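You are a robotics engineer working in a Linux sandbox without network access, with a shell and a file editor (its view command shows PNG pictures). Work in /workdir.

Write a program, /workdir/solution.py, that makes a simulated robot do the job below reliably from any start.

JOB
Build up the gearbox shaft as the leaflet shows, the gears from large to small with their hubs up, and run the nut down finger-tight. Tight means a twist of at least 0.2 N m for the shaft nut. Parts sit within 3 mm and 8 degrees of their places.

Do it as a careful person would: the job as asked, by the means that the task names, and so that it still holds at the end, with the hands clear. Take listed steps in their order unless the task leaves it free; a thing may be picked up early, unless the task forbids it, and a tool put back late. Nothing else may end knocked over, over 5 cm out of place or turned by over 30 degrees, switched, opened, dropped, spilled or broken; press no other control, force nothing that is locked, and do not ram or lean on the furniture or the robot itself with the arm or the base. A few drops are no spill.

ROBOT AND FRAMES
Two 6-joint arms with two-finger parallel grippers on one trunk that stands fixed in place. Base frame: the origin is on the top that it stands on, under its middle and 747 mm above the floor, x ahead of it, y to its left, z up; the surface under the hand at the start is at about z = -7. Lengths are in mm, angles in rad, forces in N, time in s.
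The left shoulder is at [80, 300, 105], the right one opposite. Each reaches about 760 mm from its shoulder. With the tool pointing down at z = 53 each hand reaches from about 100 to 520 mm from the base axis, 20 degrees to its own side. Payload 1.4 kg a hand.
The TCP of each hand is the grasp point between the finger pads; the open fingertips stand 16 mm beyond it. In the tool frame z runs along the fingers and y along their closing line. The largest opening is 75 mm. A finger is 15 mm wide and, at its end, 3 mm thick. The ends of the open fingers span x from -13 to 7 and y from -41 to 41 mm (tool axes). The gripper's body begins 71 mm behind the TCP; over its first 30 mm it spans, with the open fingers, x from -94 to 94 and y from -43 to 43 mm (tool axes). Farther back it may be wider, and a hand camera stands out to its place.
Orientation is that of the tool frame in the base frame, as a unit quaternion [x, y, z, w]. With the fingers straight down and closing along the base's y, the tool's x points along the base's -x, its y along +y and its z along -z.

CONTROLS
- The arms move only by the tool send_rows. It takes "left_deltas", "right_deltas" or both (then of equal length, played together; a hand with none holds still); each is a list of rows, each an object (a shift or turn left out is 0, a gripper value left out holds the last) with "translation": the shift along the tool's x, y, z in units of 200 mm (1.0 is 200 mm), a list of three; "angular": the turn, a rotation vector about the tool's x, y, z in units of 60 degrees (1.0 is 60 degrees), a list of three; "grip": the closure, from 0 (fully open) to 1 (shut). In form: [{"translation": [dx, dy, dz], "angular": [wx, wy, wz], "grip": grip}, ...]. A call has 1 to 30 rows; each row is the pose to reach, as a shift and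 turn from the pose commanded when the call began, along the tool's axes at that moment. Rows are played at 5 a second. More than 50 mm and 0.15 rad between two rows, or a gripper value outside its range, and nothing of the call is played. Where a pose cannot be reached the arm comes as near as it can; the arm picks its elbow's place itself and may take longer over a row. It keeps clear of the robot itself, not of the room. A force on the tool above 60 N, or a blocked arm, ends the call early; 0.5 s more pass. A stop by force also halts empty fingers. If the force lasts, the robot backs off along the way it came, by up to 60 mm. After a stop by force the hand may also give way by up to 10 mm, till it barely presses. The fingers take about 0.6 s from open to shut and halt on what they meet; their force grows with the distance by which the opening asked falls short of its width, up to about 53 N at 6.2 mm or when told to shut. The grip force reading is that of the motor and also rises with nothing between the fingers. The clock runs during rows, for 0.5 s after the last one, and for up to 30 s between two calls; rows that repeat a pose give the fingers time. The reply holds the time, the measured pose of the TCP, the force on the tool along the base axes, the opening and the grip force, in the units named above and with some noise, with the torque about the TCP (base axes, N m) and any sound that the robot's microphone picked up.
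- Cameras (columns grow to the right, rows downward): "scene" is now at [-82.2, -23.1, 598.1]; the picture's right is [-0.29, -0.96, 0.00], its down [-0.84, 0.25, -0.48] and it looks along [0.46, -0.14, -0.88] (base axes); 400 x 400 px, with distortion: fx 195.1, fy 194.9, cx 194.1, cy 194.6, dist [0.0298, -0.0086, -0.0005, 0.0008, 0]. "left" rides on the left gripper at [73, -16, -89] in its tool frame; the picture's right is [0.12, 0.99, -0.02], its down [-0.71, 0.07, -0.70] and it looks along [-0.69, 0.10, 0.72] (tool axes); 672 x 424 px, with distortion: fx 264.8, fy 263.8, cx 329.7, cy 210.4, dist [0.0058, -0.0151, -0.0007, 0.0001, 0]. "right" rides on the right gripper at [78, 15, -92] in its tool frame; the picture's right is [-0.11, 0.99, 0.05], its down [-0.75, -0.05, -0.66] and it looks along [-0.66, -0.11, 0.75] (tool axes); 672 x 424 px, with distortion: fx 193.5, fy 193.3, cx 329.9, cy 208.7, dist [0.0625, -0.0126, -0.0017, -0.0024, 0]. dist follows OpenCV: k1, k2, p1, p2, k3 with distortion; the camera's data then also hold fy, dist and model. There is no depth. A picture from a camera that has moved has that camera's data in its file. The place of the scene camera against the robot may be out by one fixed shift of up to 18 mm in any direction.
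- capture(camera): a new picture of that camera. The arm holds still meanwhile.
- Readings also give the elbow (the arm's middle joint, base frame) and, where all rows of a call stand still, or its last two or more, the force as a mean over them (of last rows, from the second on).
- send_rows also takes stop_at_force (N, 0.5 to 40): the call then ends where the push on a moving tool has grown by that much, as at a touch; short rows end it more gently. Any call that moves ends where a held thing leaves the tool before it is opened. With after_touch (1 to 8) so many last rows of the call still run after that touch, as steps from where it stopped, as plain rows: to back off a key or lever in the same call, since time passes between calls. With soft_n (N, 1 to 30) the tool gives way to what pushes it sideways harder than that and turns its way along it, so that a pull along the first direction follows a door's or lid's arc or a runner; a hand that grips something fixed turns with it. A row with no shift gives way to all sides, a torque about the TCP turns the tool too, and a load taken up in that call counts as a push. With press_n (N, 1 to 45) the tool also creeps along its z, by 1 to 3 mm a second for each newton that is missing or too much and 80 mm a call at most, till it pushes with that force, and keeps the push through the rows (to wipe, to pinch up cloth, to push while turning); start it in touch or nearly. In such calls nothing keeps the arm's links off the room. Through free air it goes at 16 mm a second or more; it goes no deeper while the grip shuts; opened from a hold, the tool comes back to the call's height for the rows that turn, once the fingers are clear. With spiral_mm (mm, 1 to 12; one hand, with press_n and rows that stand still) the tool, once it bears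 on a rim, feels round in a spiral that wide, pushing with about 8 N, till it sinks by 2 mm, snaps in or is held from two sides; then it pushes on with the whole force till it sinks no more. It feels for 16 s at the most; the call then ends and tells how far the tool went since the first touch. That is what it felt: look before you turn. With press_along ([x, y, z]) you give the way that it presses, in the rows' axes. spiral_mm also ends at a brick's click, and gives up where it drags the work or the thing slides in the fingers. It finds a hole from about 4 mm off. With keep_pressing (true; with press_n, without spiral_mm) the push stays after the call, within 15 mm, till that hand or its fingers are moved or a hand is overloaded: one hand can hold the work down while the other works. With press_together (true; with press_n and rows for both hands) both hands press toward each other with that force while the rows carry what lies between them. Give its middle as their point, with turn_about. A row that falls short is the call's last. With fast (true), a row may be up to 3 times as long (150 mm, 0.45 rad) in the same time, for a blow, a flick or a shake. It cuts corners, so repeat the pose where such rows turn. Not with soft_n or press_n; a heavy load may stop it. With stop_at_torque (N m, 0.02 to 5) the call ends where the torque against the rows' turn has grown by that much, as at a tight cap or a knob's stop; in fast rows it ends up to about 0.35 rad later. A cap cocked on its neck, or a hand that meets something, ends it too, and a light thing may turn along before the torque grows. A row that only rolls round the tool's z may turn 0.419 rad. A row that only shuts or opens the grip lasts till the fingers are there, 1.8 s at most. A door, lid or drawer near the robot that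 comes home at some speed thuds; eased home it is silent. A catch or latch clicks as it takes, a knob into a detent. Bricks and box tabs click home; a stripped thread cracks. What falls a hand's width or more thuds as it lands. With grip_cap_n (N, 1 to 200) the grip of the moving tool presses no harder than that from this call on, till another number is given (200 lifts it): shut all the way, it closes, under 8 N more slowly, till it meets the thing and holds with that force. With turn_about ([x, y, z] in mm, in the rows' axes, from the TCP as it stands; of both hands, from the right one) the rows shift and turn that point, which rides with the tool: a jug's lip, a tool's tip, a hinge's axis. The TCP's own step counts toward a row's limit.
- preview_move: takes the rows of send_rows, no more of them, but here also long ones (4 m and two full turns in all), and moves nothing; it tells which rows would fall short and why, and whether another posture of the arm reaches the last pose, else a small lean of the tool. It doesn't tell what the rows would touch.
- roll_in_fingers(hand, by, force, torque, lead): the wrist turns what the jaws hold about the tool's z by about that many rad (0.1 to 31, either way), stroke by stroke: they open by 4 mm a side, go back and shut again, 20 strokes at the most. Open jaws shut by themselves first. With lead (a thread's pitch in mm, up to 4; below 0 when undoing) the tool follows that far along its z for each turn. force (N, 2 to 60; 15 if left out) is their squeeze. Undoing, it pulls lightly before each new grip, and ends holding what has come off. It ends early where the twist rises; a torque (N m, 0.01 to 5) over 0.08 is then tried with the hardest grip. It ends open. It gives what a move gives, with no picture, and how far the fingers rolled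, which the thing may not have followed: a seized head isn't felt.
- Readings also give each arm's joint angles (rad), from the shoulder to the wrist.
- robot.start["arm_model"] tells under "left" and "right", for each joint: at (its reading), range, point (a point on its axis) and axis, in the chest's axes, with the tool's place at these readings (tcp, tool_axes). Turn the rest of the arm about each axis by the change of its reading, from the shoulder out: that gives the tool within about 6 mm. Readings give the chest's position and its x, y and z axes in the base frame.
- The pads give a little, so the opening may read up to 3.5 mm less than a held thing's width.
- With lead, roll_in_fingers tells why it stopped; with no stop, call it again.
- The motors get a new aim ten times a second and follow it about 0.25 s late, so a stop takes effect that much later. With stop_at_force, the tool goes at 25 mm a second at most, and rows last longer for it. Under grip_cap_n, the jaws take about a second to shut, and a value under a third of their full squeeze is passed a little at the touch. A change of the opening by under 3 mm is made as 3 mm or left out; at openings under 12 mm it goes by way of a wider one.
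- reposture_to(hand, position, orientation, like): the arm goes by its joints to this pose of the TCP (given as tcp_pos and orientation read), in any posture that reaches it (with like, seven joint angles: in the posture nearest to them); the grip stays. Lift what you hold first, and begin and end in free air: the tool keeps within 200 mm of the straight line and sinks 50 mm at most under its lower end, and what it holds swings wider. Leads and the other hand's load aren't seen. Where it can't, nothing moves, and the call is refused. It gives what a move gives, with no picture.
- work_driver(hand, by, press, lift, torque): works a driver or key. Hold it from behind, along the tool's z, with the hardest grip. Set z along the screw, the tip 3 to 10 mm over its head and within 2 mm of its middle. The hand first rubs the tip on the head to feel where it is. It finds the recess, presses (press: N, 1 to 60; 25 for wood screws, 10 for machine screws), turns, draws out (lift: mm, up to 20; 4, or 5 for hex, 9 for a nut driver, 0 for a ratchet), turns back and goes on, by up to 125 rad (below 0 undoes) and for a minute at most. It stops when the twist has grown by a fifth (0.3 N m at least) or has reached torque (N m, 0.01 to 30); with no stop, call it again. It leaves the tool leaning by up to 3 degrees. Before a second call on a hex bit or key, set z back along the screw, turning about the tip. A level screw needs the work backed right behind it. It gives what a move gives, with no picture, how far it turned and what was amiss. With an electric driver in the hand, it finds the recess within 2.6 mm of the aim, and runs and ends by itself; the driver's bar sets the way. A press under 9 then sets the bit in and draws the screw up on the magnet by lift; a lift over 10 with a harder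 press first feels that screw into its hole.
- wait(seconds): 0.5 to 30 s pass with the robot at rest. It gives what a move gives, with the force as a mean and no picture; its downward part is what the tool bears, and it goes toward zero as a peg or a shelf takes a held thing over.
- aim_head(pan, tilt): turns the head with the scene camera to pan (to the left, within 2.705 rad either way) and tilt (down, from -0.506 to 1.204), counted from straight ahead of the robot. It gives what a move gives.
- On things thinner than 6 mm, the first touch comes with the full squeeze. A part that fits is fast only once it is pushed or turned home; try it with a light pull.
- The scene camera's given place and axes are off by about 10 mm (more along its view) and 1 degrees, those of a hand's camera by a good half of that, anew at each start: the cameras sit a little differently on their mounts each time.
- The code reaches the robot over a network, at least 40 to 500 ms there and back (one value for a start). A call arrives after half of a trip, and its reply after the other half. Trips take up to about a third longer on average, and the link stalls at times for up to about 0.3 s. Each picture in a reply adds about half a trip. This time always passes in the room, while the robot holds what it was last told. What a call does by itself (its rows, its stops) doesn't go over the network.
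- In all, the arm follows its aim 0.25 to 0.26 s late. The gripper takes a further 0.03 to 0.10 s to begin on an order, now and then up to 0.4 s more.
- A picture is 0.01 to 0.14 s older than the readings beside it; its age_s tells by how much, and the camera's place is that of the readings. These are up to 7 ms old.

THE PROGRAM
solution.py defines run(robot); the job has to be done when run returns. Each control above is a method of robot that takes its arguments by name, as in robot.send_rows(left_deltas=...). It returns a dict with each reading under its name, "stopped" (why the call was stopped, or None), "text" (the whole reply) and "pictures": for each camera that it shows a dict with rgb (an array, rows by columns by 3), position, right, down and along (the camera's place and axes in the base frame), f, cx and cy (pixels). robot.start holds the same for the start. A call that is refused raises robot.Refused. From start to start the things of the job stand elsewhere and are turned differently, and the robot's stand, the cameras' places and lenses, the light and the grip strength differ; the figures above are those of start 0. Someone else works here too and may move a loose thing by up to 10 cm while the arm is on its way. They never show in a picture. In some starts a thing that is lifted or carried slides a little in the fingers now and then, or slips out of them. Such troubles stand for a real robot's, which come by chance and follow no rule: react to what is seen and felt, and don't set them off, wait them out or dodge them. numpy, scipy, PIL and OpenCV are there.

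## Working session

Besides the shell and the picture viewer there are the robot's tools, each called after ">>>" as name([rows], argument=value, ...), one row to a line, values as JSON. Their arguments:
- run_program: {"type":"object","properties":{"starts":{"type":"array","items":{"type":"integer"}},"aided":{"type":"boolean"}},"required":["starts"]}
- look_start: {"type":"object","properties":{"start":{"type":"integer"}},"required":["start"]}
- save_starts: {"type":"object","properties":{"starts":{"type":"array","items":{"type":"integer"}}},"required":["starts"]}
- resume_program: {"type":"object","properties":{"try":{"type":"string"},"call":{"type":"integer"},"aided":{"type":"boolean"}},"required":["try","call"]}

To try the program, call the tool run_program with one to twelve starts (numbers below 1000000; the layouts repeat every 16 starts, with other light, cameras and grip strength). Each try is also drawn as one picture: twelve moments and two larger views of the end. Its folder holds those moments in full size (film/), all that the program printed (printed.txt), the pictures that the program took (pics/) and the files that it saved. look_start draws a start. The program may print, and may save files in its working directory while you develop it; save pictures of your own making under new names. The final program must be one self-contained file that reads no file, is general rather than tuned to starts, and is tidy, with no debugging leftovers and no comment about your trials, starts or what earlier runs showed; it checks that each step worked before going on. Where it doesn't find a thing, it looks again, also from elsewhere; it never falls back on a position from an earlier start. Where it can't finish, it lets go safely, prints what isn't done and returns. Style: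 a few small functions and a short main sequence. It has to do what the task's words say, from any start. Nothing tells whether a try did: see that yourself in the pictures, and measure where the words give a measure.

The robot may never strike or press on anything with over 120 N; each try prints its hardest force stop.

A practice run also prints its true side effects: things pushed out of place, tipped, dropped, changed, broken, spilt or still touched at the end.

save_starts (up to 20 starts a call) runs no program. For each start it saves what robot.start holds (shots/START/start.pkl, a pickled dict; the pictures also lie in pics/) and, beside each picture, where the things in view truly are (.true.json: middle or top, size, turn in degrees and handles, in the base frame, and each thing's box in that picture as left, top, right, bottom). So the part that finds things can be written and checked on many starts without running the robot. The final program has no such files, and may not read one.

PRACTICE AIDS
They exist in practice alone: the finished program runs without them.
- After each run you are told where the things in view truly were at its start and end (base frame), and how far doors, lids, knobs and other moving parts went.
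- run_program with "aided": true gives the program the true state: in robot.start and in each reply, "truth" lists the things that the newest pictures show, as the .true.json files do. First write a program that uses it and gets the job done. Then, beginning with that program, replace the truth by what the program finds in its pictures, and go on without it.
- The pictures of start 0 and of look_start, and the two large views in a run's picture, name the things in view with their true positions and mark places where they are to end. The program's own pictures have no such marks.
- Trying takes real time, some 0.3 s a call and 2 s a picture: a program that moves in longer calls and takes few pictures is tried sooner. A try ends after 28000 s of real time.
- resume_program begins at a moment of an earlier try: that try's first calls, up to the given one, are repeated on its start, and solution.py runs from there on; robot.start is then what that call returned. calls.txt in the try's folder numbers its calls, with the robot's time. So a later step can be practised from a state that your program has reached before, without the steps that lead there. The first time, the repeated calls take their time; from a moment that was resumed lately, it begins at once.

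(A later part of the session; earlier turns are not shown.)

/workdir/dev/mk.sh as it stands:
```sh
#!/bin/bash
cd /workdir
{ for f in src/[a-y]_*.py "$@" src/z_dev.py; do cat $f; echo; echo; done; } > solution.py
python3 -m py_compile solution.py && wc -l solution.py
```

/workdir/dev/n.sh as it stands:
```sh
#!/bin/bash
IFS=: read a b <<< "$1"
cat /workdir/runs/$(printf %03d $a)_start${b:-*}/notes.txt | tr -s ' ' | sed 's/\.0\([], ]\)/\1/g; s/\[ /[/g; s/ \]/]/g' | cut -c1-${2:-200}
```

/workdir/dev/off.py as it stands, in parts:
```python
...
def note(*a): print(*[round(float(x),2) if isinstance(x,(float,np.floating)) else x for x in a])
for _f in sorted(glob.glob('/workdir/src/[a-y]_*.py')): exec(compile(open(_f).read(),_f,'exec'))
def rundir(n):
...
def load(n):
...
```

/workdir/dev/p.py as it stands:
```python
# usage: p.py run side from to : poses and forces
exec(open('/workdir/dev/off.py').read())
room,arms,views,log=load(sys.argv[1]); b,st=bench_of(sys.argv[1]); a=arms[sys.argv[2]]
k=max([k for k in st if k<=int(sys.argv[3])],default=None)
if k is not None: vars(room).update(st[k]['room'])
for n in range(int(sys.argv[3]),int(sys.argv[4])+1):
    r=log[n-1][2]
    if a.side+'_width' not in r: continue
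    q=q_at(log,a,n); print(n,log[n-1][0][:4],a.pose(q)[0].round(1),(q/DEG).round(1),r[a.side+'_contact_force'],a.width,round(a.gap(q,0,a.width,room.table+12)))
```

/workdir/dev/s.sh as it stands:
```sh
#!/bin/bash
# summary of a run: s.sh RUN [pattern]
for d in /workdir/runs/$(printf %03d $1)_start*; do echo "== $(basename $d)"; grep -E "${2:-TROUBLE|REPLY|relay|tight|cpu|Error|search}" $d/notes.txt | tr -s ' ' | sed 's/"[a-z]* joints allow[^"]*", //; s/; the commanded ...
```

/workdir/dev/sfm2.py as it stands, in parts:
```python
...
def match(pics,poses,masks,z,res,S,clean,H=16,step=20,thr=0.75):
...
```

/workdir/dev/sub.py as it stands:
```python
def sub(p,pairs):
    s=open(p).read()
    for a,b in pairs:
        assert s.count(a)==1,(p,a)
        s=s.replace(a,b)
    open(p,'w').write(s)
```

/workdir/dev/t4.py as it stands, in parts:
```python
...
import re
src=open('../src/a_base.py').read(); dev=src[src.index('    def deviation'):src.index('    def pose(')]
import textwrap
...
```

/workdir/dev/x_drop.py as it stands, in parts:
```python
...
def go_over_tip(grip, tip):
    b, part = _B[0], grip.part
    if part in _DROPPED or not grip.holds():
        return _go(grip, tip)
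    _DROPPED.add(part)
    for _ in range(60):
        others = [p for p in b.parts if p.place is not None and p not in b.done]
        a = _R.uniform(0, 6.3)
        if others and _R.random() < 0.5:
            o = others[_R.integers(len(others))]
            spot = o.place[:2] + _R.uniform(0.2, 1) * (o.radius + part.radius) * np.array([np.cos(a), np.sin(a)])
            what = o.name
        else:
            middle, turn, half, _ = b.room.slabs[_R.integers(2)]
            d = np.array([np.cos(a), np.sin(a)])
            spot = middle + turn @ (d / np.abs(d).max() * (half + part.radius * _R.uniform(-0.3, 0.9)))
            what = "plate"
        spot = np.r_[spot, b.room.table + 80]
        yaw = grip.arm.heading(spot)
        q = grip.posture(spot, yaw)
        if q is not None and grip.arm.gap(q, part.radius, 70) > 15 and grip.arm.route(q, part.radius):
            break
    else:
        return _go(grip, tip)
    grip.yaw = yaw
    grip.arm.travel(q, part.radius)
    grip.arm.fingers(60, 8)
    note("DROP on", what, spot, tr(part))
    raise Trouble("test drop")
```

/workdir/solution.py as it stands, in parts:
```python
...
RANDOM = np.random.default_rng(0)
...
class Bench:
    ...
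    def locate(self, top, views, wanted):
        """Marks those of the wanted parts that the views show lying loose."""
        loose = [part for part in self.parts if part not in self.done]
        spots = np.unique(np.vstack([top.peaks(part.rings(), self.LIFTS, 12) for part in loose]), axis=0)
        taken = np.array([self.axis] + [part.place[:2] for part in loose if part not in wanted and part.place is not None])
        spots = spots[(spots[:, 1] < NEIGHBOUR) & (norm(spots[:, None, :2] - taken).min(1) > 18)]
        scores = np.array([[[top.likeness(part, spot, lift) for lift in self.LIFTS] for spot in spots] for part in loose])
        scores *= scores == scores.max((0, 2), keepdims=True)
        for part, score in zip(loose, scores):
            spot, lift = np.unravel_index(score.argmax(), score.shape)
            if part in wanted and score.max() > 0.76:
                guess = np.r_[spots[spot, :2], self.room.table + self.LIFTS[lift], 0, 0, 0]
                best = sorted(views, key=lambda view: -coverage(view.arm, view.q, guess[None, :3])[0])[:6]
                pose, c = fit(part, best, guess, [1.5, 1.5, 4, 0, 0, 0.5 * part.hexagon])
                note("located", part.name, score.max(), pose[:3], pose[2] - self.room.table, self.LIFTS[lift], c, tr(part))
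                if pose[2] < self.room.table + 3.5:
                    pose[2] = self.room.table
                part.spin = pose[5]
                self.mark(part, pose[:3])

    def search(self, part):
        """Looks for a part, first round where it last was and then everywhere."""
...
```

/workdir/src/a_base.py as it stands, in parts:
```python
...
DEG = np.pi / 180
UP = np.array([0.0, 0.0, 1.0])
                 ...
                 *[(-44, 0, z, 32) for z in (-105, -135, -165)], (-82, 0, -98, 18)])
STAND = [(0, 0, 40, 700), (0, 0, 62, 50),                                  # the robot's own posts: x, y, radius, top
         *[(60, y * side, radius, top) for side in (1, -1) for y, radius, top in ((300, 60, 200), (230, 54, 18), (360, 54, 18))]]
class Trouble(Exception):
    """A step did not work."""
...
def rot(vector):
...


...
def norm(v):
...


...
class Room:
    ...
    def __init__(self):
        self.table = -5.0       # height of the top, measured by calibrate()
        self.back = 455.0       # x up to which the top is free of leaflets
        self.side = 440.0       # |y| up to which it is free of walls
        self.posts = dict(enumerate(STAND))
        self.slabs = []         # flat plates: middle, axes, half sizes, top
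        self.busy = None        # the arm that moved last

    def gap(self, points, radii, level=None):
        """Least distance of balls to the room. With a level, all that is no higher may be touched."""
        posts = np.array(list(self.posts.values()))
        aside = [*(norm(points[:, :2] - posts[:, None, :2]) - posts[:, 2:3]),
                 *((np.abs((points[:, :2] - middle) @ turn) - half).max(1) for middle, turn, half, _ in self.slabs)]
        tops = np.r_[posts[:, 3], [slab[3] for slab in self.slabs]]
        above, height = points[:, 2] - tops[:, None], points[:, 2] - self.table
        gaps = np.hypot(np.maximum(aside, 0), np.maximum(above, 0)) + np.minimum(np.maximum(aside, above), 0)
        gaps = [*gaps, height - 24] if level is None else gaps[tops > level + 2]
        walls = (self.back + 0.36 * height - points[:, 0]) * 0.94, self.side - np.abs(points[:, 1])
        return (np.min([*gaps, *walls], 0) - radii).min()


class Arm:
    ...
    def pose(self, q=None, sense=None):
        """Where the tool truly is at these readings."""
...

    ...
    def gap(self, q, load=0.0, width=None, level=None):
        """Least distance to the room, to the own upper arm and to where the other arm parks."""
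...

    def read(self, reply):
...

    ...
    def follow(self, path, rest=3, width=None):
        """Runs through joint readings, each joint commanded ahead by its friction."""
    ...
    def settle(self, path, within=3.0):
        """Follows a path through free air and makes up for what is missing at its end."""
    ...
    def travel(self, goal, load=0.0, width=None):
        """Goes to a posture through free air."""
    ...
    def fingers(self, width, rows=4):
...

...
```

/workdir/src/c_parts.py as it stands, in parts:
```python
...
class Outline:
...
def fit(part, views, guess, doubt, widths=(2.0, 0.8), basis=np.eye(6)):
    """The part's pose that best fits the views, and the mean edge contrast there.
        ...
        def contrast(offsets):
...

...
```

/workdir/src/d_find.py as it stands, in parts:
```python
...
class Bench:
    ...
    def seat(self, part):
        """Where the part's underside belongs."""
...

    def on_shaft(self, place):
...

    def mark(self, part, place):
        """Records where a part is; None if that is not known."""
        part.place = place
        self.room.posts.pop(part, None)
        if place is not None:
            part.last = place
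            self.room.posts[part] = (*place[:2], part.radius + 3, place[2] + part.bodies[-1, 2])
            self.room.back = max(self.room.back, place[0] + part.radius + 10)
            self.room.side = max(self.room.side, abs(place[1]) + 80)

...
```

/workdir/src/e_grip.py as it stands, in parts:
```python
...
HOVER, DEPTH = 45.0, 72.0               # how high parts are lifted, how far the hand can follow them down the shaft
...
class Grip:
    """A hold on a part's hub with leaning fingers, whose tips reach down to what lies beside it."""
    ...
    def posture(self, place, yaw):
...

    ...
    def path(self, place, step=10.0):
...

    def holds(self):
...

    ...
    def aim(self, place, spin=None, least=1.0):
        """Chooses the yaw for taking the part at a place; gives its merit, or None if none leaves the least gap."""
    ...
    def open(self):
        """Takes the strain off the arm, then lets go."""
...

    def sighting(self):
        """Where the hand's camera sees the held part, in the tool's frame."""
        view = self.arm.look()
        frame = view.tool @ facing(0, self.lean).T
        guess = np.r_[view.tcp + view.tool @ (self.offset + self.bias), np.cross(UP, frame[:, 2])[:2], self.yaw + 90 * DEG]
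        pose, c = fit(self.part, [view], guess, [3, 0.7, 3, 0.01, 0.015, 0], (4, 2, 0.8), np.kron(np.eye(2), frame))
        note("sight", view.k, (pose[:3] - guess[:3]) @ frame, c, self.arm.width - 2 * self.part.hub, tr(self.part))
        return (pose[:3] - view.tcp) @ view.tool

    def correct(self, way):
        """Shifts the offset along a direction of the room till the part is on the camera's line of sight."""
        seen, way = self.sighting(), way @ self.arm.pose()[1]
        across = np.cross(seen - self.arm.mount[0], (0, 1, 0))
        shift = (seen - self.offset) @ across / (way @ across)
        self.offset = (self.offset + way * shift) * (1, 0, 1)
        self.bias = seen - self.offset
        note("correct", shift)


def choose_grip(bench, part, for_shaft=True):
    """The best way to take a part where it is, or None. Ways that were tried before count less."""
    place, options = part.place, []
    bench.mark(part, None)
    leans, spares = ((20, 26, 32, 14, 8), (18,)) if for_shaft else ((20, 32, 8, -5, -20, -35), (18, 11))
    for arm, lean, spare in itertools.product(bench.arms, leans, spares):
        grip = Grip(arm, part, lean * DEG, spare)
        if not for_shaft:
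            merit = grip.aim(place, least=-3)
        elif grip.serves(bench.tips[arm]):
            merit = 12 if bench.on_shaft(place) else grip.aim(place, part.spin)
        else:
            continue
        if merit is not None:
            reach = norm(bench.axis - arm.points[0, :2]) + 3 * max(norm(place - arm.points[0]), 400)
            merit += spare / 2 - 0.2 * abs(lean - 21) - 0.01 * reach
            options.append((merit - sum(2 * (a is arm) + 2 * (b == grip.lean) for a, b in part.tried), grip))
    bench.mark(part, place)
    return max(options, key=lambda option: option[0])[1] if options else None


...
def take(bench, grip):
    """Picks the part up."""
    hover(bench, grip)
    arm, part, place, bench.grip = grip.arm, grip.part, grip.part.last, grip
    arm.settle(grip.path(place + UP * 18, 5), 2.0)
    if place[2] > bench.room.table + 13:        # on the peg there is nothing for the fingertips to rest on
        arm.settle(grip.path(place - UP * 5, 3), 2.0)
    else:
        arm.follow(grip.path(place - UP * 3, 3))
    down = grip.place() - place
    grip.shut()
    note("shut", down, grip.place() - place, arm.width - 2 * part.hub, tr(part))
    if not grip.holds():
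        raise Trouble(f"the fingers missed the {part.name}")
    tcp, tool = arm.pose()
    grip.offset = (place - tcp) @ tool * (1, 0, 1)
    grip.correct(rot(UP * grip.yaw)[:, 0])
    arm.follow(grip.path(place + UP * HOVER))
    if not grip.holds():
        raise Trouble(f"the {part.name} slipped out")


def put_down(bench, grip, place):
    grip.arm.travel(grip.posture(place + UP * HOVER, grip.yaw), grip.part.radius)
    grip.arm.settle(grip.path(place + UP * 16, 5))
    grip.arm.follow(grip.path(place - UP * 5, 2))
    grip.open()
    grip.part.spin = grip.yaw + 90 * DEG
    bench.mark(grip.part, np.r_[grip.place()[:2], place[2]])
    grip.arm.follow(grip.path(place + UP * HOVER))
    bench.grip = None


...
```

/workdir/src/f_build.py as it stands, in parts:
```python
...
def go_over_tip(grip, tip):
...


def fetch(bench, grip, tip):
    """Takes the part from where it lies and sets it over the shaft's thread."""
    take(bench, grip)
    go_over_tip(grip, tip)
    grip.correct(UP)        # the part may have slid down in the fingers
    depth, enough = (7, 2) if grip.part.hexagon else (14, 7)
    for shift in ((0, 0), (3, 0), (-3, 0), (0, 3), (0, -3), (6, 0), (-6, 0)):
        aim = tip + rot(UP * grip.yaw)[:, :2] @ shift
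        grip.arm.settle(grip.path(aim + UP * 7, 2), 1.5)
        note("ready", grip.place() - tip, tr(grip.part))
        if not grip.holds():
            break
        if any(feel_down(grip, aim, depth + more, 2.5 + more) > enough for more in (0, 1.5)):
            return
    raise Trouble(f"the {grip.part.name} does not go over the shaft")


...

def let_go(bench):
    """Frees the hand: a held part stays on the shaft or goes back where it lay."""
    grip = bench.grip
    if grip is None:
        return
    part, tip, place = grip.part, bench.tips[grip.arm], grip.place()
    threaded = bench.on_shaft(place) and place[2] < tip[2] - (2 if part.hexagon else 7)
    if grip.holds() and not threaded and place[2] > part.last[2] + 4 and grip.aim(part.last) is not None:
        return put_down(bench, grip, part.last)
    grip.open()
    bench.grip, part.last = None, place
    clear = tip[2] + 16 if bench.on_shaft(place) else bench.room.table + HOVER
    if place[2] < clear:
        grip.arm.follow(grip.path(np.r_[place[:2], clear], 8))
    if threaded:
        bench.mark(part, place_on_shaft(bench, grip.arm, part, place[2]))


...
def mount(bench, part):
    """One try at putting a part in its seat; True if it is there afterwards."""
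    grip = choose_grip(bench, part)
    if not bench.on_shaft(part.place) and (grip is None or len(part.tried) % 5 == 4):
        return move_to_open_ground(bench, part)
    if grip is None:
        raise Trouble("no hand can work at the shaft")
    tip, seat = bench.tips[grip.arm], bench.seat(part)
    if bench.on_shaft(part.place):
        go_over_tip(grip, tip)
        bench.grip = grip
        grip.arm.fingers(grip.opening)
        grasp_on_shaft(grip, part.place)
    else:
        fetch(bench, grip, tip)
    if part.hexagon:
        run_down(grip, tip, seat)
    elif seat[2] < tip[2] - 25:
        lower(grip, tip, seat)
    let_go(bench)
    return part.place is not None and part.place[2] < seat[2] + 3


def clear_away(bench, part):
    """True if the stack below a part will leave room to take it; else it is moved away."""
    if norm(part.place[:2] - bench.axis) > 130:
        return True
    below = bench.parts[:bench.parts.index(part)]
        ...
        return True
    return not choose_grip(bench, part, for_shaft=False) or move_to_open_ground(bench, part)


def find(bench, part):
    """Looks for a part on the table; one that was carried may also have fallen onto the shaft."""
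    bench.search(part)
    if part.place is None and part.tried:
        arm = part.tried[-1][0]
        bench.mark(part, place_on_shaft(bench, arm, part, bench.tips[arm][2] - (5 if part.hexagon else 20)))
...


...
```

```bash
cd /workdir && python3 - <<'E'
exec(open('dev/sub.py').read())
sub('src/a_base.py',[
('''        self.back = 455.0       # x up to which the top is free of leaflets
''','''        self.bays = [(0, 0)]    # x and y of parts: round them the hands may go farther ahead than BACK
'''),
('''        walls = (self.back + 0.36 * height - points[:, 0]) * 0.94, self.side - np.abs(points[:, 1])
''','''        back = np.max([x - np.maximum(np.abs(points[:, 1] - y) - 70, 0) for x, y in self.bays], 0, initial=BACK)
        walls = (back + 0.36 * height - points[:, 0]) * 0.94, self.side - np.abs(points[:, 1])
'''),
('''STAND = [''','''BACK = 455.0                                                  # x beyond which the leaflets stand, leaning back
STAND = ['''),
])
sub('src/d_find.py',[
('''            self.room.back = max(self.room.back, place[0] + part.radius + 10)
''','''            self.room.bays += [(place[0] + part.radius + 10, place[1])] * bool(place[0] + part.radius + 10 > BACK)
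'''),
])
s=open('src/e_grip.py').read()
i=s.index('def put_down')
s=s[:i]+'''def open_spots(bench, grip, origin):
    """Free places on the table, nearest first, each with the yaw at which this grip can lay its part there."""
    there = Grip(grip.arm, grip.part, grip.lean)
    spots = [np.array([x, y, bench.room.table]) for x in range(180, 420, 30) for y in range(-340, 210, 30)]
    for spot in sorted(spots, key=lambda spot: norm(spot - origin)):
        if bench.room.gap(spot[None], grip.part.radius, spot[2]) > 25 and (there.aim(spot) or 0) > 9:
            yield spot, there.yaw


def put_down(bench, grip, place, yaw):
    grip.arm.travel(grip.posture(place + UP * HOVER, yaw), grip.part.radius)
    grip.yaw, grip.part.spin, grip.part.last = yaw, yaw + 90 * DEG, place
    grip.arm.settle(grip.path(place + UP * 16, 5))
    grip.arm.follow(grip.path(place - UP * 5, 2))
    grip.open()
    bench.mark(grip.part, np.r_[grip.place()[:2], place[2]])
    grip.arm.follow(grip.path(place + UP * HOVER))
    bench.grip = None


def move_to_open_ground(bench, part):
    """Lays a part where an arm can take it for the shaft."""
    grip = choose_grip(bench, part, part.place, for_shaft=False)
    if grip is None:
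        bench.mark(part, None)
        raise Trouble(f"no hand can get at the {part.name}")
    for spot, yaw in open_spots(bench, grip, part.place):
        if choose_grip(bench, part, spot):
            note("relay", part.name, part.place, spot)
            take(bench, grip)
            return put_down(bench, grip, spot, yaw)
    part.tried.append((grip.arm, grip.lean))
    raise Trouble(f"there is no free place for the {part.name}")
'''
open('src/e_grip.py','w').write(s)
sub('src/e_grip.py',[
('''def choose_grip(bench, part, for_shaft=True):
    """The best way to take a part where it is, or None. Ways that were tried before count less."""
    place, options = part.place, []
''','''def choose_grip(bench, part, place, for_shaft=True):
    """The best way to take a part at a place, or None. Ways that were tried before count less."""
    known, options = part.place, []
'''),
('''    bench.mark(part, place)
    return max(''','''    bench.mark(part, known)
    return max('''),
('''        """Where the hand's camera sees the held part, in the tool's frame."""
''','''        """Where the hand's camera sees the held part, in the tool's frame, and with what contrast."""
'''),
('''        pose, c = fit(self.part''','''        pose, contrast = fit(self.part'''),
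('''@ frame, c, self''','''@ frame, contrast, self'''),
('''        return (pose[:3] - view.tcp) @ view.tool
''','''        return (pose[:3] - view.tcp) @ view.tool, contrast
'''),
('''        """Shifts the offset along a direction of the room till the part is on the camera's line of sight."""
        seen, way = self.sighting(), way @ self.arm.pose()[1]
''','''        """Shifts the offset along a direction till it agrees with the camera; False if the part is not seen upright."""
        (seen, contrast), way = self.sighting(), way @ self.arm.pose()[1]
'''),
('''        self.offset = (self.offset + way * shift) * (1, 0, 1)
        self.bias = seen - self.offset
        note("correct", shift)
''','''        note("correct", shift)
        if contrast < 0.27 - 0.012 * len(self.part.tried) or abs(shift) > 12:
            return False
        self.offset = (self.offset + way * shift) * (1, 0, 1)
        self.bias = seen - self.offset
        return True
'''),
('''    """Picks the part up."""
''','''    """Picks the part up; True if it sits upright in the fingers."""
'''),
('''    grip.correct(rot(UP * grip.yaw)[:, 0])
''','''    upright = grip.correct(rot(UP * grip.yaw)[:, 0])
'''),
('''        raise Trouble(f"the {part.name} slipped out")
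''','''        raise Trouble(f"the {part.name} slipped out")
    return upright
'''),
])
sub('src/f_build.py',[
('''    take(bench, grip)
    go_over_tip(grip, tip)
    grip.correct(UP)        # the part may have slid down in the fingers
''','''    if not take(bench, grip):
        raise Trouble(f"the {grip.part.name} sits askew in the fingers")
    go_over_tip(grip, tip)
    if not grip.correct(UP):
        raise Trouble(f"the {grip.part.name} has shifted in the fingers")
'''),
('''    if grip.holds() and not threaded and place[2] > part.last[2] + 4 and grip.aim(part.last) is not None:
        return put_down(bench, grip, part.last)
    grip.open()
''','''    if grip.holds() and not threaded and place[2] > part.last[2] + 4:
        for spot, yaw in open_spots(bench, grip, part.last):
            return put_down(bench, grip, spot, yaw)
    if grip.arm.width > 5 or bench.on_shaft(place):     # shut fingers may stand in a bore
        grip.open()
'''),
('''    grip = choose_grip(bench, part)
    if not bench''','''    if bench.seated(part):
        return True
    grip = choose_grip(bench, part, part.place)
    if not bench'''),
('''    """One try at putting a part in its seat; True if it is there afterwards."""''','''    """True if the part is in its seat; else makes one try at getting it there."""'''),
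('''    let_go(bench)
    return part.place is not None and part.place[2] < seat[2] + 3
''','''    return let_go(bench)
'''),
('''    grip = choose_grip(bench, part)
    bench.room''','''    grip = choose_grip(bench, part, part.place)
    bench.room'''),
('''choose_grip(bench, part, for_shaft=False)''','''choose_grip(bench, part, part.place, for_shaft=False)'''),
('''    if part.place is None and part.tried:
''','''    if part.place is None and part.tried and norm(part.last[:2] - bench.axis) < 40:
'''),
('''one that was carried may also have fallen onto the shaft.''','''one that was lost over the shaft may also have fallen onto it.'''),
])
sub('src/d_find.py',[
('''    def mark(self''','''    def seated(self, part):
        return self.on_shaft(part.place) and part.place[2] < self.seat(part)[2] + 3

    def mark(self'''),
])
E
python3 - <<'E'
import json,glob,collections
c=collections.Counter()
for f in glob.glob('/workdir/shots/*/pics/*.true.json')+glob.glob('/workdir/shots/*/*.true.json'):
    d=json.load(open(f)); d=d if isinstance(d,list) else d.get('things',d.get('truth'))
    for t in d:
        if 'tilt' in t and t['tilt']>3: c[t['name'],t['tilt']]+=1
print(c, len(glob.glob('/workdir/shots/*')))
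E
dev/mk.sh
```

```text
Counter() 16
1465 solution.py
```

```bash
cd /workdir && python3 - <<'E'
exec(open('dev/sub.py').read())
sub('src/e_grip.py',[('''key=lambda spot: norm(spot - origin)):''','''key=lambda spot: norm(spot - origin) + RANDOM.uniform(0, 40)):'''),
('nearest first, each','near ones first, each')])
E
cat > dev/final.py <<'E'
import glob,re,subprocess
s='\n\n\n'.join(open(f).read().strip('\n') for f in sorted(glob.glob('/workdir/src/[a-y]_*.py')))+'\n'
s=''.join(l for l in s.splitlines(True) if not re.match(r'\s*(note\(|_SETTLE|down = grip)',l))
s=s.replace('pose, c = fit(part, best, guess, [1.5, 1.5, 4, 0, 0, 0.5 * part.hexagon])','pose = fit(part, best, guess, [1.5, 1.5, 4, 0, 0, 0.5 * part.hexagon])[0]')
assert not re.search(r'\bnote\(|\btr\(|\.k\b',s)
compile(s,'s','exec')
open('/workdir/solution.py','w').write(s); print(s.count('\n'),'lines; longest',max(map(len,s.split('\n'))))
E
sed -i 's/    if part in _DROPPED or not grip.holds():/    if _R.random() < 0.4:\n        _DROPPED.add(part)\n    if part in _DROPPED or not grip.holds():/' dev/x_drop.py; python3 dev/final.py; dev/mk.sh dev/x_drop.py
```

```text
1503 solution.pyTraceback (most recent call last):
  File "/workdir/dev/final.py", line 6, in <module>
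    compile(s,'s','exec')
    ~~~~~~~^^^^^^^^^^^^^^
  File "s", line 1280
    raise Trouble(f"the {part.name} could not be mounted")
IndentationError: expected an indented block after 'except' statement on line 1279
```

>>> run_program(starts=[35,40,50,54,37,48], aided=true)

```text
start 35: the program ran to its end; ended at 1644 s after 1315 calls; force stops 0; side effects: none; picture: runs/030_start35/film.png
truly, at the start (base frame, mm): large ball bearing middle [239.0, 40.0, -3.0], turned -86.0 degrees; large gear middle [415.0, -333.0, 0.0], turned -131.0 degrees; medium splined gear middle [343.0, 106.0, 0.0], turned -121.0 degrees; brass selector sleeve middle [129.0, 146.0, -2.0], turned -127.0 degrees; medium plain gear middle [390.0, -62.0, 0.0], turned 7.0 degrees; small gear middle [306.0, 241.0, 0.0], turned -35.0 degrees; black spacer middle [178.0, -200.0, -3.0], turned 0.0 degrees; small ball bearing middle [175.0, -85.0, -4.0], turned -110.0 degrees; shaft washer middle [261.0, -147.0, 10.0], turned -86.0 degrees; toothed steel plate middle [392.0, 382.0, 10.0], turned -86.0 degrees; toothed steel plate middle [243.0, 371.0, 10.0], turned -86.0 degrees; clutch spring middle [393.0, 488.0, 17.0], turned -43.0 degrees; clutch spring middle [298.0, 481.0, 17.0], turned -53.0 degrees; brass thrust button middle [402.0, 533.0, 5.0], turned -86.0 degrees; clutch spring middle [330.0, 548.0, 17.0], turned -102.0 degrees; knurled spring nut middle [224.0, 557.0, 12.0], turned -79.0 degrees
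truly, at the end (base frame, mm): 
Stopped: the medium plain gear could not be mounted. Not done: medium plain gear, small gear, black spacer, small bearing, washer, nut

start 40: the program ran to its end; ended at 2432 s after 1357 calls; force stops 0; side effects: none; picture: runs/030_start40/film.png
truly, at the start (base frame, mm): large ball bearing middle [129.0, -50.0, 4.0], turned -137.0 degrees; large gear middle [363.0, 231.0, 7.0], turned 46.0 degrees; medium splined gear middle [385.0, -199.0, 7.0], turned 80.0 degrees; brass selector sleeve middle [276.0, 132.0, 5.0], turned 13.0 degrees; medium plain gear middle [157.0, 44.0, 7.0], turned 66.0 degrees; small gear middle [438.0, 23.0, 7.0], turned 84.0 degrees; black spacer middle [430.0, 95.0, 4.0], turned 120.0 degrees; small ball bearing middle [272.0, -184.0, 3.0], turned -161.0 degrees; shaft washer middle [268.0, -89.0, 18.0], turned -92.0 degrees; shaft nut middle [145.0, -188.0, 3.0], turned -110.0 degrees; toothed steel plate middle [459.0, 421.0, 18.0], turned -92.0 degrees; toothed steel plate middle [309.0, 427.0, 18.0], turned -92.0 degrees; clutch spring middle [448.0, 532.0, 23.0], turned -90.0 degrees; clutch spring middle [382.0, 550.0, 23.0], turned -92.0 degrees; knurled spring nut middle [337.0, 544.0, 18.0], turned -88.0 degrees; brass thrust button middle [482.0, 571.0, 12.0], turned -92.0 degrees
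truly, at the end (base frame, mm): large gear middle [297.0, 14.0, 49.0], turned 10.0 degrees; medium splined gear middle [297.0, 14.0, 68.0], turned 86.0 degrees; brass selector sleeve middle [297.0, 14.0, 85.0], turned -33.0 degrees; medium plain gear middle [298.0, 15.0, 102.0], turned 4.0 degrees; small gear middle [297.0, 15.0, 121.0], turned 26.0 degrees; black spacer middle [297.0, 14.0, 137.0], turned 100.0 degrees; small ball bearing middle [298.0, 14.0, 149.0], turned -106.0 degrees; shaft washer middle [297.0, 14.0, 157.0], turned -162.0 degrees; shaft nut middle [297.0, 15.0, 164.0], turned -33.0 degrees; toothed steel plate middle [459.0, 421.0, 18.0], turned -92.0 degrees; toothed steel plate middle [309.0, 427.0, 18.0], turned -92.0 degrees; knurled spring nut middle [264.0, 539.0, 18.0], turned -89.0 degrees; knurled spring nut middle [297.0, 575.0, 18.0], turned -83.0 degrees; knurled spring nut middle [339.0, 593.0, 18.0], turned -92.0 degrees; clutch spring middle [383.0, 611.0, 23.0], turned -105.0 degrees; gear stack leaflet middle [628.0, 16.0, 140.0], turned -91.0 degrees

start 50: the program ran to its end; ended at 2094 s after 1251 calls; force stops 0; side effects: none; picture: runs/030_start50/film.png
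truly, at the start (base frame, mm): large ball bearing middle [117.0, -35.0, 5.0], turned -84.0 degrees; large gear middle [432.0, 218.0, 8.0], turned -47.0 degrees; medium splined gear middle [219.0, -21.0, 8.0], turned -143.0 degrees; brass selector sleeve middle [361.0, 57.0, 6.0], turned -5.0 degrees; medium plain gear middle [276.0, 192.0, 8.0], turned -69.0 degrees; small gear middle [408.0, -137.0, 8.0], turned 125.0 degrees; black spacer middle [214.0, -206.0, 5.0], turned 64.0 degrees; small ball bearing middle [371.0, -285.0, 4.0], turned 76.0 degrees; shaft washer middle [275.0, -96.0, 18.0], turned -90.0 degrees; shaft nut middle [223.0, 59.0, 3.0], turned 158.0 degrees; toothed steel plate middle [410.0, 423.0, 18.0], turned -74.0 degrees; toothed steel plate middle [293.0, 422.0, 18.0], turned -90.0 degrees; clutch spring middle [408.0, 530.0, 24.0], turned -83.0 degrees; knurled spring nut middle [307.0, 533.0, 19.0], turned -104.0 degrees; clutch spring middle [362.0, 560.0, 24.0], turned -93.0 degrees; brass thrust button middle [459.0, 572.0, 12.0], turned -90.0 degrees
truly, at the end (base frame, mm): large gear middle [300.0, 9.0, 49.0], turned -98.0 degrees; medium splined gear middle [299.0, 9.0, 68.0], turned -151.0 degrees; medium plain gear middle [299.0, 9.0, 102.0], turned -78.0 degrees; small gear middle [299.0, 9.0, 121.0], turned 151.0 degrees; small ball bearing middle [300.0, 9.0, 149.0], turned 123.0 degrees; shaft washer middle [300.0, 9.0, 157.0], turned -79.0 degrees; shaft nut middle [299.0, 9.0, 164.0], turned 129.0 degrees; toothed steel plate middle [410.0, 423.0, 18.0], turned -74.0 degrees; toothed steel plate middle [293.0, 422.0, 18.0], turned -90.0 degrees; clutch spring middle [408.0, 530.0, 24.0], turned -83.0 degrees;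 knurled spring nut middle [307.0, 533.0, 19.0], turned -104.0 degrees; clutch spring middle [362.0, 560.0, 24.0], turned -93.0 degrees; clutch spring middle [393.0, 593.0, 24.0], turned -91.0 degrees; knurled spring nut middle [243.0, 556.0, 19.0], turned -123.0 degrees; knurled spring nut middle [305.0, 589.0, 19.0], turned -99.0 degrees; clutch spring middle [356.0, 611.0, 24.0], turned -83.0 degrees

start 54: the program ran to its end; ended at 950 s after 508 calls; force stops 1, the hardest at 62 N; side effects: none; picture: runs/030_start54/film.png
truly, at the start (base frame, mm): large ball bearing middle [288.0, 170.0, 3.0], turned 23.0 degrees; large gear middle [403.0, 176.0, 6.0], turned 130.0 degrees; medium splined gear middle [440.0, -181.0, 6.0], turned -52.0 degrees; brass selector sleeve middle [137.0, 242.0, 4.0], turned 177.0 degrees; medium plain gear middle [412.0, -47.0, 6.0], turned 16.0 degrees; small gear middle [105.0, 126.0, 6.0], turned 139.0 degrees; black spacer middle [390.0, 19.0, 3.0], turned -136.0 degrees; small ball bearing middle [184.0, -67.0, 2.0], turned -86.0 degrees; shaft washer middle [254.0, -142.0, 17.0], turned -86.0 degrees; shaft nut middle [350.0, -319.0, 2.0], turned 144.0 degrees; toothed steel plate middle [388.0, 386.0, 17.0], turned -86.0 degrees; toothed steel plate middle [269.0, 376.0, 17.0], turned -84.0 degrees; clutch spring middle [295.0, 486.0, 22.0], turned -89.0 degrees; brass thrust button middle [395.0, 537.0, 11.0], turned -86.0 degrees; clutch spring middle [321.0, 536.0, 22.0], turned -92.0 degrees; clutch spring middle [334.0, 574.0, 22.0], turned -86.0 degrees
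truly, at the end (base frame, mm): large gear middle [272.0, -36.0, 48.0], turned 98.0 degrees; medium splined gear middle [440.0, -181.0, 6.0], turned -52.0 degrees; brass selector sleeve middle [137.0, 242.0, 4.0], turned 177.0 degrees; medium plain gear middle [412.0, -47.0, 6.0], turned 16.0 degrees; small gear middle [105.0, 126.0, 6.0], turned 139.0 degrees; black spacer middle [390.0, 19.0, 3.0], turned -136.0 degrees; small ball bearing middle [185.0, -68.0, 2.0], turned -86.0 degrees; shaft washer middle [254.0, -142.0, 17.0], turned -86.0 degrees; toothed steel plate middle [269.0, 376.0, 17.0], turned -84.0 degrees; knurled spring nut middle [191.0, 486.0, 17.0], turned -95.0 degrees; gear stack leaflet middle [610.0, -13.0, 138.0], turned -86.0 degrees; clutch spring middle [295.0, 486.0, 22.0], turned -89.0 degrees
Stopped: no free way for the left arm. Not done: large gear, medium splined gear, brass sleeve, medium plain gear, small gear, black spacer, small bearing, washer, nut
While withdrawing: no free way for the left arm.
While withdrawing: no free way for the left arm.
While withdrawing: no free way for the left arm.
While withdrawing: no free way for the left arm.

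start 37: the program ran to its end; ended at 2164 s after 1361 calls; force stops 0; side effects: none; picture: runs/030_start37/film.png
truly, at the start (base frame, mm): large ball bearing middle [342.0, 259.0, -2.0], turned -61.0 degrees; large gear middle [338.0, 108.0, 1.0], turned -94.0 degrees; medium splined gear middle [269.0, -261.0, 1.0], turned 131.0 degrees; brass selector sleeve middle [444.0, -26.0, -1.0], turned -35.0 degrees; medium plain gear middle [203.0, 227.0, 1.0], turned 169.0 degrees; small gear middle [151.0, -150.0, 1.0], turned -18.0 degrees; black spacer middle [161.0, 64.0, -2.0], turned 165.0 degrees; small ball bearing middle [250.0, 19.0, 5.0], turned 92.0 degrees; shaft washer middle [259.0, -105.0, 11.0], turned -92.0 degrees; shaft nut middle [347.0, -55.0, -4.0], turned 112.0 degrees; toothed steel plate middle [449.0, 406.0, 11.0], turned -92.0 degrees; toothed steel plate middle [299.0, 412.0, 11.0], turned -92.0 degrees; gear stack leaflet middle [577.0, -140.0, 115.0], turned -91.0 degrees; knurled spring nut middle [321.0, 517.0, 12.0], turned -89.0 degrees; clutch spring middle [422.0, 532.0, 17.0], turned -92.0 degrees; clutch spring middle [377.0, 545.0, 17.0], turned -104.0 degrees
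truly, at the end (base frame, mm): large gear middle [288.0, -1.0, 43.0], turned -113.0 degrees; medium splined gear middle [287.0, -1.0, 63.0], turned 149.0 degrees; brass selector sleeve middle [288.0, -1.0, 80.0], turned -29.0 degrees; medium plain gear middle [288.0, -1.0, 98.0], turned 71.0 degrees; small gear middle [288.0, -1.0, 117.0], turned -31.0 degrees; black spacer middle [287.0, -1.0, 134.0], turned 156.0 degrees; small ball bearing middle [288.0, -1.0, 146.0], turned 75.0 degrees; shaft nut middle [384.0, -107.0, -4.0], turned 120.0 degrees; toothed steel plate middle [449.0, 406.0, 11.0], turned -92.0 degrees; toothed steel plate middle [299.0, 412.0, 11.0], turned -92.0 degrees; gear stack leaflet middle [577.0, -140.0, 115.0], turned -91.0 degrees; knurled spring nut middle [321.0, 517.0, 12.0], turned -89.0 degrees; clutch spring middle [422.0, 532.0, 17.0], turned -92.0 degrees; clutch spring middle [377.0, 545.0, 17.0], turned -104.0 degrees; knurled spring nut middle [263.0, 525.0, 12.0], turned -79.0 degrees; brass thrust button middle [474.0, 555.0, 6.0], turned -92.0 degrees
Stopped: the washer is not in sight. Not done: washer, nut

start 48: the program ran to its end; ended at 2259 s after 1162 calls; force stops 0; side effects: none; picture: runs/030_start48/film.png
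truly, at the start (base frame, mm): large ball bearing middle [126.0, 138.0, -1.0], turned 115.0 degrees; large gear middle [375.0, 89.0, 2.0], turned -166.0 degrees; medium splined gear middle [391.0, -120.0, 2.0], turned -146.0 degrees; brass selector sleeve middle [229.0, -1.0, 0.0], turned 173.0 degrees; medium plain gear middle [146.0, -69.0, 2.0], turned 102.0 degrees; black spacer middle [191.0, -231.0, -1.0], turned -112.0 degrees; small ball bearing middle [391.0, -298.0, -2.0], turned -81.0 degrees; shaft washer middle [272.0, -234.0, 5.0], turned -82.0 degrees; shaft nut middle [309.0, 170.0, -2.0], turned -173.0 degrees; toothed steel plate middle [391.0, 291.0, 13.0], turned -87.0 degrees; clutch spring middle [352.0, 414.0, 18.0], turned -87.0 degrees; toothed steel plate middle [252.0, 300.0, 13.0], turned -87.0 degrees; clutch spring middle [302.0, 411.0, 18.0], turned -87.0 degrees; brass thrust button middle [401.0, 441.0, 7.0], turned -87.0 degrees; knurled spring nut middle [249.0, 398.0, 14.0], turned -94.0 degrees; clutch spring middle [375.0, 478.0, 18.0], turned -38.0 degrees
truly, at the end (base frame, mm): large gear middle [269.0, -130.0, 44.0], turned 163.0 degrees; medium splined gear middle [269.0, -130.0, 63.0], turned -148.0 degrees; brass selector sleeve middle [269.0, -130.0, 80.0], turned 154.0 degrees; medium plain gear middle [269.0, -129.0, 97.0], turned 61.0 degrees; small gear middle [269.0, -130.0, 116.0], turned -82.0 degrees; black spacer middle [269.0, -130.0, 133.0], turned -146.0 degrees; small ball bearing middle [269.0, -130.0, 145.0], turned -21.0 degrees; shaft washer middle [269.0, -130.0, 153.0], turned -56.0 degrees; shaft nut middle [269.0, -130.0, 160.0], turned 150.0 degrees; toothed steel plate middle [391.0,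 291.0, 13.0], turned -87.0 degrees; clutch spring middle [352.0, 414.0, 18.0], turned -87.0 degrees; clutch spring middle [302.0, 411.0, 18.0], turned -87.0 degrees; toothed steel plate middle [252.0, 300.0, 13.0], turned -87.0 degrees; brass thrust button middle [401.0, 441.0, 7.0], turned -87.0 degrees; clutch spring middle [375.0, 478.0, 18.0], turned -38.0 degrees; knurled spring nut middle [249.0, 398.0, 14.0], turned -94.0 degrees
```

```bash
cd /workdir; dev/s.sh 30 "DROP|TROUBLE|tight|Error|relay" 110 | grep -v -E "test drop|DROP.* t0$" | sed 's/\[[-0-9. ]*\] T/T/; s/TROUBLE//' | awk '{k=$2 $3 $4 $5 $6 $7; if(k!=p) print; p=k}'; dev/n.sh 30:54 170 | tail -42 | grep -v "no free way" | head -22
```

```text
== 030_start35
[233] DROP on medium splined gear T[310, 157, 1] y-62 t11
[292] DROP on plate T[303, -118, 16] y-94 t10
[363] DROP on washer T[274, -148, 20] y151 t9
 the medium splined gear sits askew in the fingers T[283, -146, 61] y150 t14
 the right arm stopped: stopped in row 7 (right hand): the held thing left the tool T[269, -248, 
[518] DROP on plate T[159, -242, 0] y145 t180
[601] relay medium plain gear [167.91 -240.52 4.5] [240. -310. -7.36]
 the fingers missed the medium plain gear T[159, -244, 0] y146 t180
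[696] relay medium plain gear [167.49 -241.89 -7.36] [270. -250. -7.36]
 the fingers missed the medium plain gear T[166, -247, 0] y145 t180
[927] relay medium plain gear [184.95 -245.8 -7.36] [210. -340. -7.36]
 the fingers missed the medium plain gear T[186, -246, 0] y145 t180
 no free way for the left arm T[239, -199, 0] y160 t180
[1231] relay medium plain gear [247.58 -196.13 -7.36] [390. -40. -7.36]
 no free way for the left arm T[239, -199, 0] y160 t180
 the fingers missed the medium plain gear T[260, -202, 0] y156 t180
 no free way for the left arm T[270, -198, 0] y156 t180
== 030_start37
[249] relay small bearing [250.06 19.54 0.65] [180. -40. -6.86]
[317] relay nut [348.85 -52. -6.86] [390. -100. -6.86]
[462] DROP on small gear T[180, -119, 12] y166 t18
 the medium splined gear is no longer where it was T[180, -119, 12] y166 t18
 the medium splined gear sits askew in the fingers T[180, -121, 54] y165 t19
[753] DROP on small bearing T[153, -39, 11] y84 t20
 the black spacer is no longer where it was T[164, 115, -2] y170 t0
 the fingers missed the washer T[248, -101, 16] y-132 t87
== 030_start40
[244] DROP on plate T[362, -63, 16] y115 t14
 the medium splined gear sits askew in the fingers T[364, -62, 53] y113 t15
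[399] DROP on small gear T[387, 21, 12] y98 t8
[480] DROP on black spacer T[451, 123, 14] y97 t15
 the small gear sits askew in the fingers T[449, 126, 40] y96 t2
[707] DROP on plate T[359, -146, 0] y-128 t180
 no free way for the left arm T[359, -146, 0] y-128 t180
[923] relay nut [137.41 -190.03 -1.12] [180. -220. -1.12]
 the nut lies otherwise than was thought T[187, -220, 3] y-131 t0
 the nut does not go over the shaft T[299, 12, 179] y-6 t2
[1349] tight 30 [0.1 0.1 0.09 0.15 0.34 0.66] 0.09 0.15 T[297, 15, 164] y-32 t0
== 030_start48
 the right arm stopped: stopped in row 7 (right hand): the held thing left the tool T[404, 14, 2]
[306] DROP on washer T[268, -216, 19] y-170 t14
 the medium splined gear sits askew in the fingers T[261, -217, 47] y-170 t15
 the right arm stopped: stopped in row 9 (right hand): the held thing left the tool T[288, -267, 
[445] DROP on plate T[359, -264, 9] y32 t13
 the medium plain gear sits askew in the fingers T[357, -265, 49] y29 t14
[605] DROP on washer T[274, -214, 12] y-100 t10
 the black spacer sits askew in the fingers T[274, -215, 55] y-100 t9
[1154] tight 36 [0.13 0.08 0.08 0.12 0.33 0.69] 0.1 0.14 T[269, -130, 160] y151 t0
== 030_start50
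[1243] tight 43 [0.08 0.11 0.12 0.21 0.43 0.66] 0.09 0.15 T[299, 9, 164] y129 t0
== 030_start54
 the left arm cannot reach that far T[272, -36, 48] y98 t0
[314] ready [-0.41 -0.87 7.58] T[271, -36, 186] y-123 t2
[316] feel 14 2.5 [-0.92 -0.91 -14.93] T[271, -37, 164] y-122 t2
[318] feel 30.73 4 [1.92 1.11 -19.48] T[273, -34, 159] y-123 t4
[319] feel 30.73 4 [1.19 1.83 -19.62] T[273, -34, 159] y-109 t4
[320] feel 30.73 4 [2.16 1.25 -19.67] T[273, -34, 159] y-136 t4
[321] feel 30.73 4 [1.05 2.05 -20.06] T[273, -34, 159] y-108 t4
[322] feel 30.73 4 [2.81 0.81 -19.72] T[274, -35, 159] y-136 t4
[329] seat [105, 106] [(0.7, 0.43), (126.2, 0.14)] T[272, -36, 32] y-159 t0
[329] ===== large gear
[333] hover 107 left 20 10 13.81 [-0.45 -0.39] 0 0.48 T[403, 176, 6] y130 t0
[337] shut [-0.53 -0.95 0.81] [0.56 0.2 0.6] -0.92 T[403, 176, 6] y129 t0
[338] sight 108 [1.18 -0.47 -1.25] 0.45 -0.92 T[403, 176, 6] y129 t0
[338] correct -0.49
[342] sight 109 [-0.71 -0.08 -5.07] 0.32 -1.12 T[272, -37, 194] y86 t0
[342] correct -5.51
[344] ready [-1.18 1.18 7.85] T[271, -37, 188] y86 t1
[346] feel 14 2.5 [-0.04 0.03 -19.22] T[272, -38, 161] y86 t2
[347] feel 30.73 4 [-0.06 -0.21 -19.37] T[272, -38, 162] y86 t1
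[348] feel 30.73 4 [-0.89 2.12 -30.16] T[272, -36, 151] y100 t1
[351] TROUBLE the left arm cannot reach that far T[272, -36, 48] y98 t0
[358] REPLY send_rows ['clock: 670.7', "left joints allow a turn about the tool's z of: [0.524, -3.665]", 'stops so far: 1, the hardest at 62 N', 'stopped in row 10 (left
[364] REPLY send_rows ['clock: 682.3', "left joints allow a turn about the tool's z of: [1.047, -3.142]", 'stops so far: 1, the hardest at 62 N', 'stopped in row 17 (left
```

```bash
cd /workdir && python3 dev/p.py 30:54 left 347 366 | tr -s ' ' | cut -c1-130; dev/n.sh 30:54 400 | awk -F'[][]' '$2>=349' | sed 's/"left joints allow[^"]*", //' | cut -c1-210 | head -8; python3 dev/p.py 30:54 left 506 508 | tr -s ' '
```

```text
347 send [285.6 -27.5 182.9] [56.3 19.6 68. 72.8 89.3 2.3] [1.8, -3.3, 3.8] 31.3 1
348 send [284.4 -26.7 172. ] [56.8 20.8 68.5 73.5 94. 16.3] [1.0, -0.2, -0.8] 31.3 -3
349 send [285.3 -27.7 125.4] [56.9 20.6 79.3 64.1 94.2 16.6] [4.0, -4.0, -1.3] 31.5 -10
350 send [285.3 -27.3 123.7] [56.9 20.7 79.5 64. 94.3 16.5] [0.9, 0.0, -1.9] 31.5 -10
351 send [285.5 -27.2 123.7] [56.8 20.7 79.5 64. 94.2 16.5] [0.9, -2.3, 0.0] 48.3 -10
352 send [290.5 -14.9 122.9] [ 51.7 15.3 87.8 58.7 73.9 -30.7] [6.4, -28.4, -11.5] 17.6 -5
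354 send [289.8 -10.9 130.5] [ 63.7 23.3 76.3 73.9 99.5 -47.1] [29.9, 14.4, -15.3] 22.3 -15
356 send [307.9 -6.2 145.4] [ 70.8 28.9 75.3 79.9 124.8 -60.1] [33.1, 16.0, 3.6] 17.6 -12
358 send [320.5 -13.9 148.5] [ 69. 8.5 104.7 42.5 121.2 -82.4] [1.3, 0.4, -2.7] 25.2 -7
359 repo [321.4 -14.1 148.6] [ 68.9 8.9 104.1 43.3 121.1 -82.6] [3.0, -3.3, 1.0] 24.4 -8
360 send [325.2 -14.6 136.9] [ 58.4 3.7 106.1 42.3 93.1 -91.5] [7.5, -28.5, -3.0] 24.4 -5
362 send [324.1 -16.2 128. ] [ 52.8 23. 75.4 77. 79. -100.2] [-20.9, -1.0, -15.8] 15.1 3
364 send [309.5 69.8 140.7] [ 38. 8. 92.4 68.4 65.9 -50.5] [2.0, -1.7, 1.6] 4.6 59
365 repo [309. 69.3 140.8] [ 38.1 8. 92.4 68.4 65.8 -50.3] [-0.3, -0.6, 1.6] 4.6 58
366 send [226.2 81.6 111.5] [ 41.8 -7.5 116.1 65.4 84.6 90.9] [3.9, -1.2, 1.3] 4.6 94
[351] TROUBLE the left arm cannot reach that far T[272, -36, 48] y98 t0
[358] REPLY send_rows ['clock: 670.7', 'stops so far: 1, the hardest at 62 N', 'stopped in row 10 (left hand): the force on the tool passed its limit at 62 N (the readings are from after the stop); the commande
[364] REPLY send_rows ['clock: 682.3', 'stops so far: 1, the hardest at 62 N', 'stopped in row 17 (left hand): the held thing left the tool; the commanded pose is now the measured one']
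[386] search large gear 130 14 T[272, -36, 48] y98 t0
[457] search large gear 900 32 T[272, -36, 48] y98 t0
[457] located medium splined gear 0.9 [458.23 -174.3 -4.74] -0.22 0 0.39 T[440, -181, 6] y-52 t0
[457] located brass sleeve 0.94 [148.56 245.95 -3.97] 0.55 0 0.54 T[137, 242, 4] y177 t0
[457] located medium plain gear 0.9 [427.68 -40.5 -5.06] -0.54 0 0.44 T[412, -47, 6] y16 t0
507 send [ 22.8 150.4 77.2] [140.4 -3.4 130.3 76.8 112.2 -40.2] [4.6, -0.2, -1.6] 4.6 46
```

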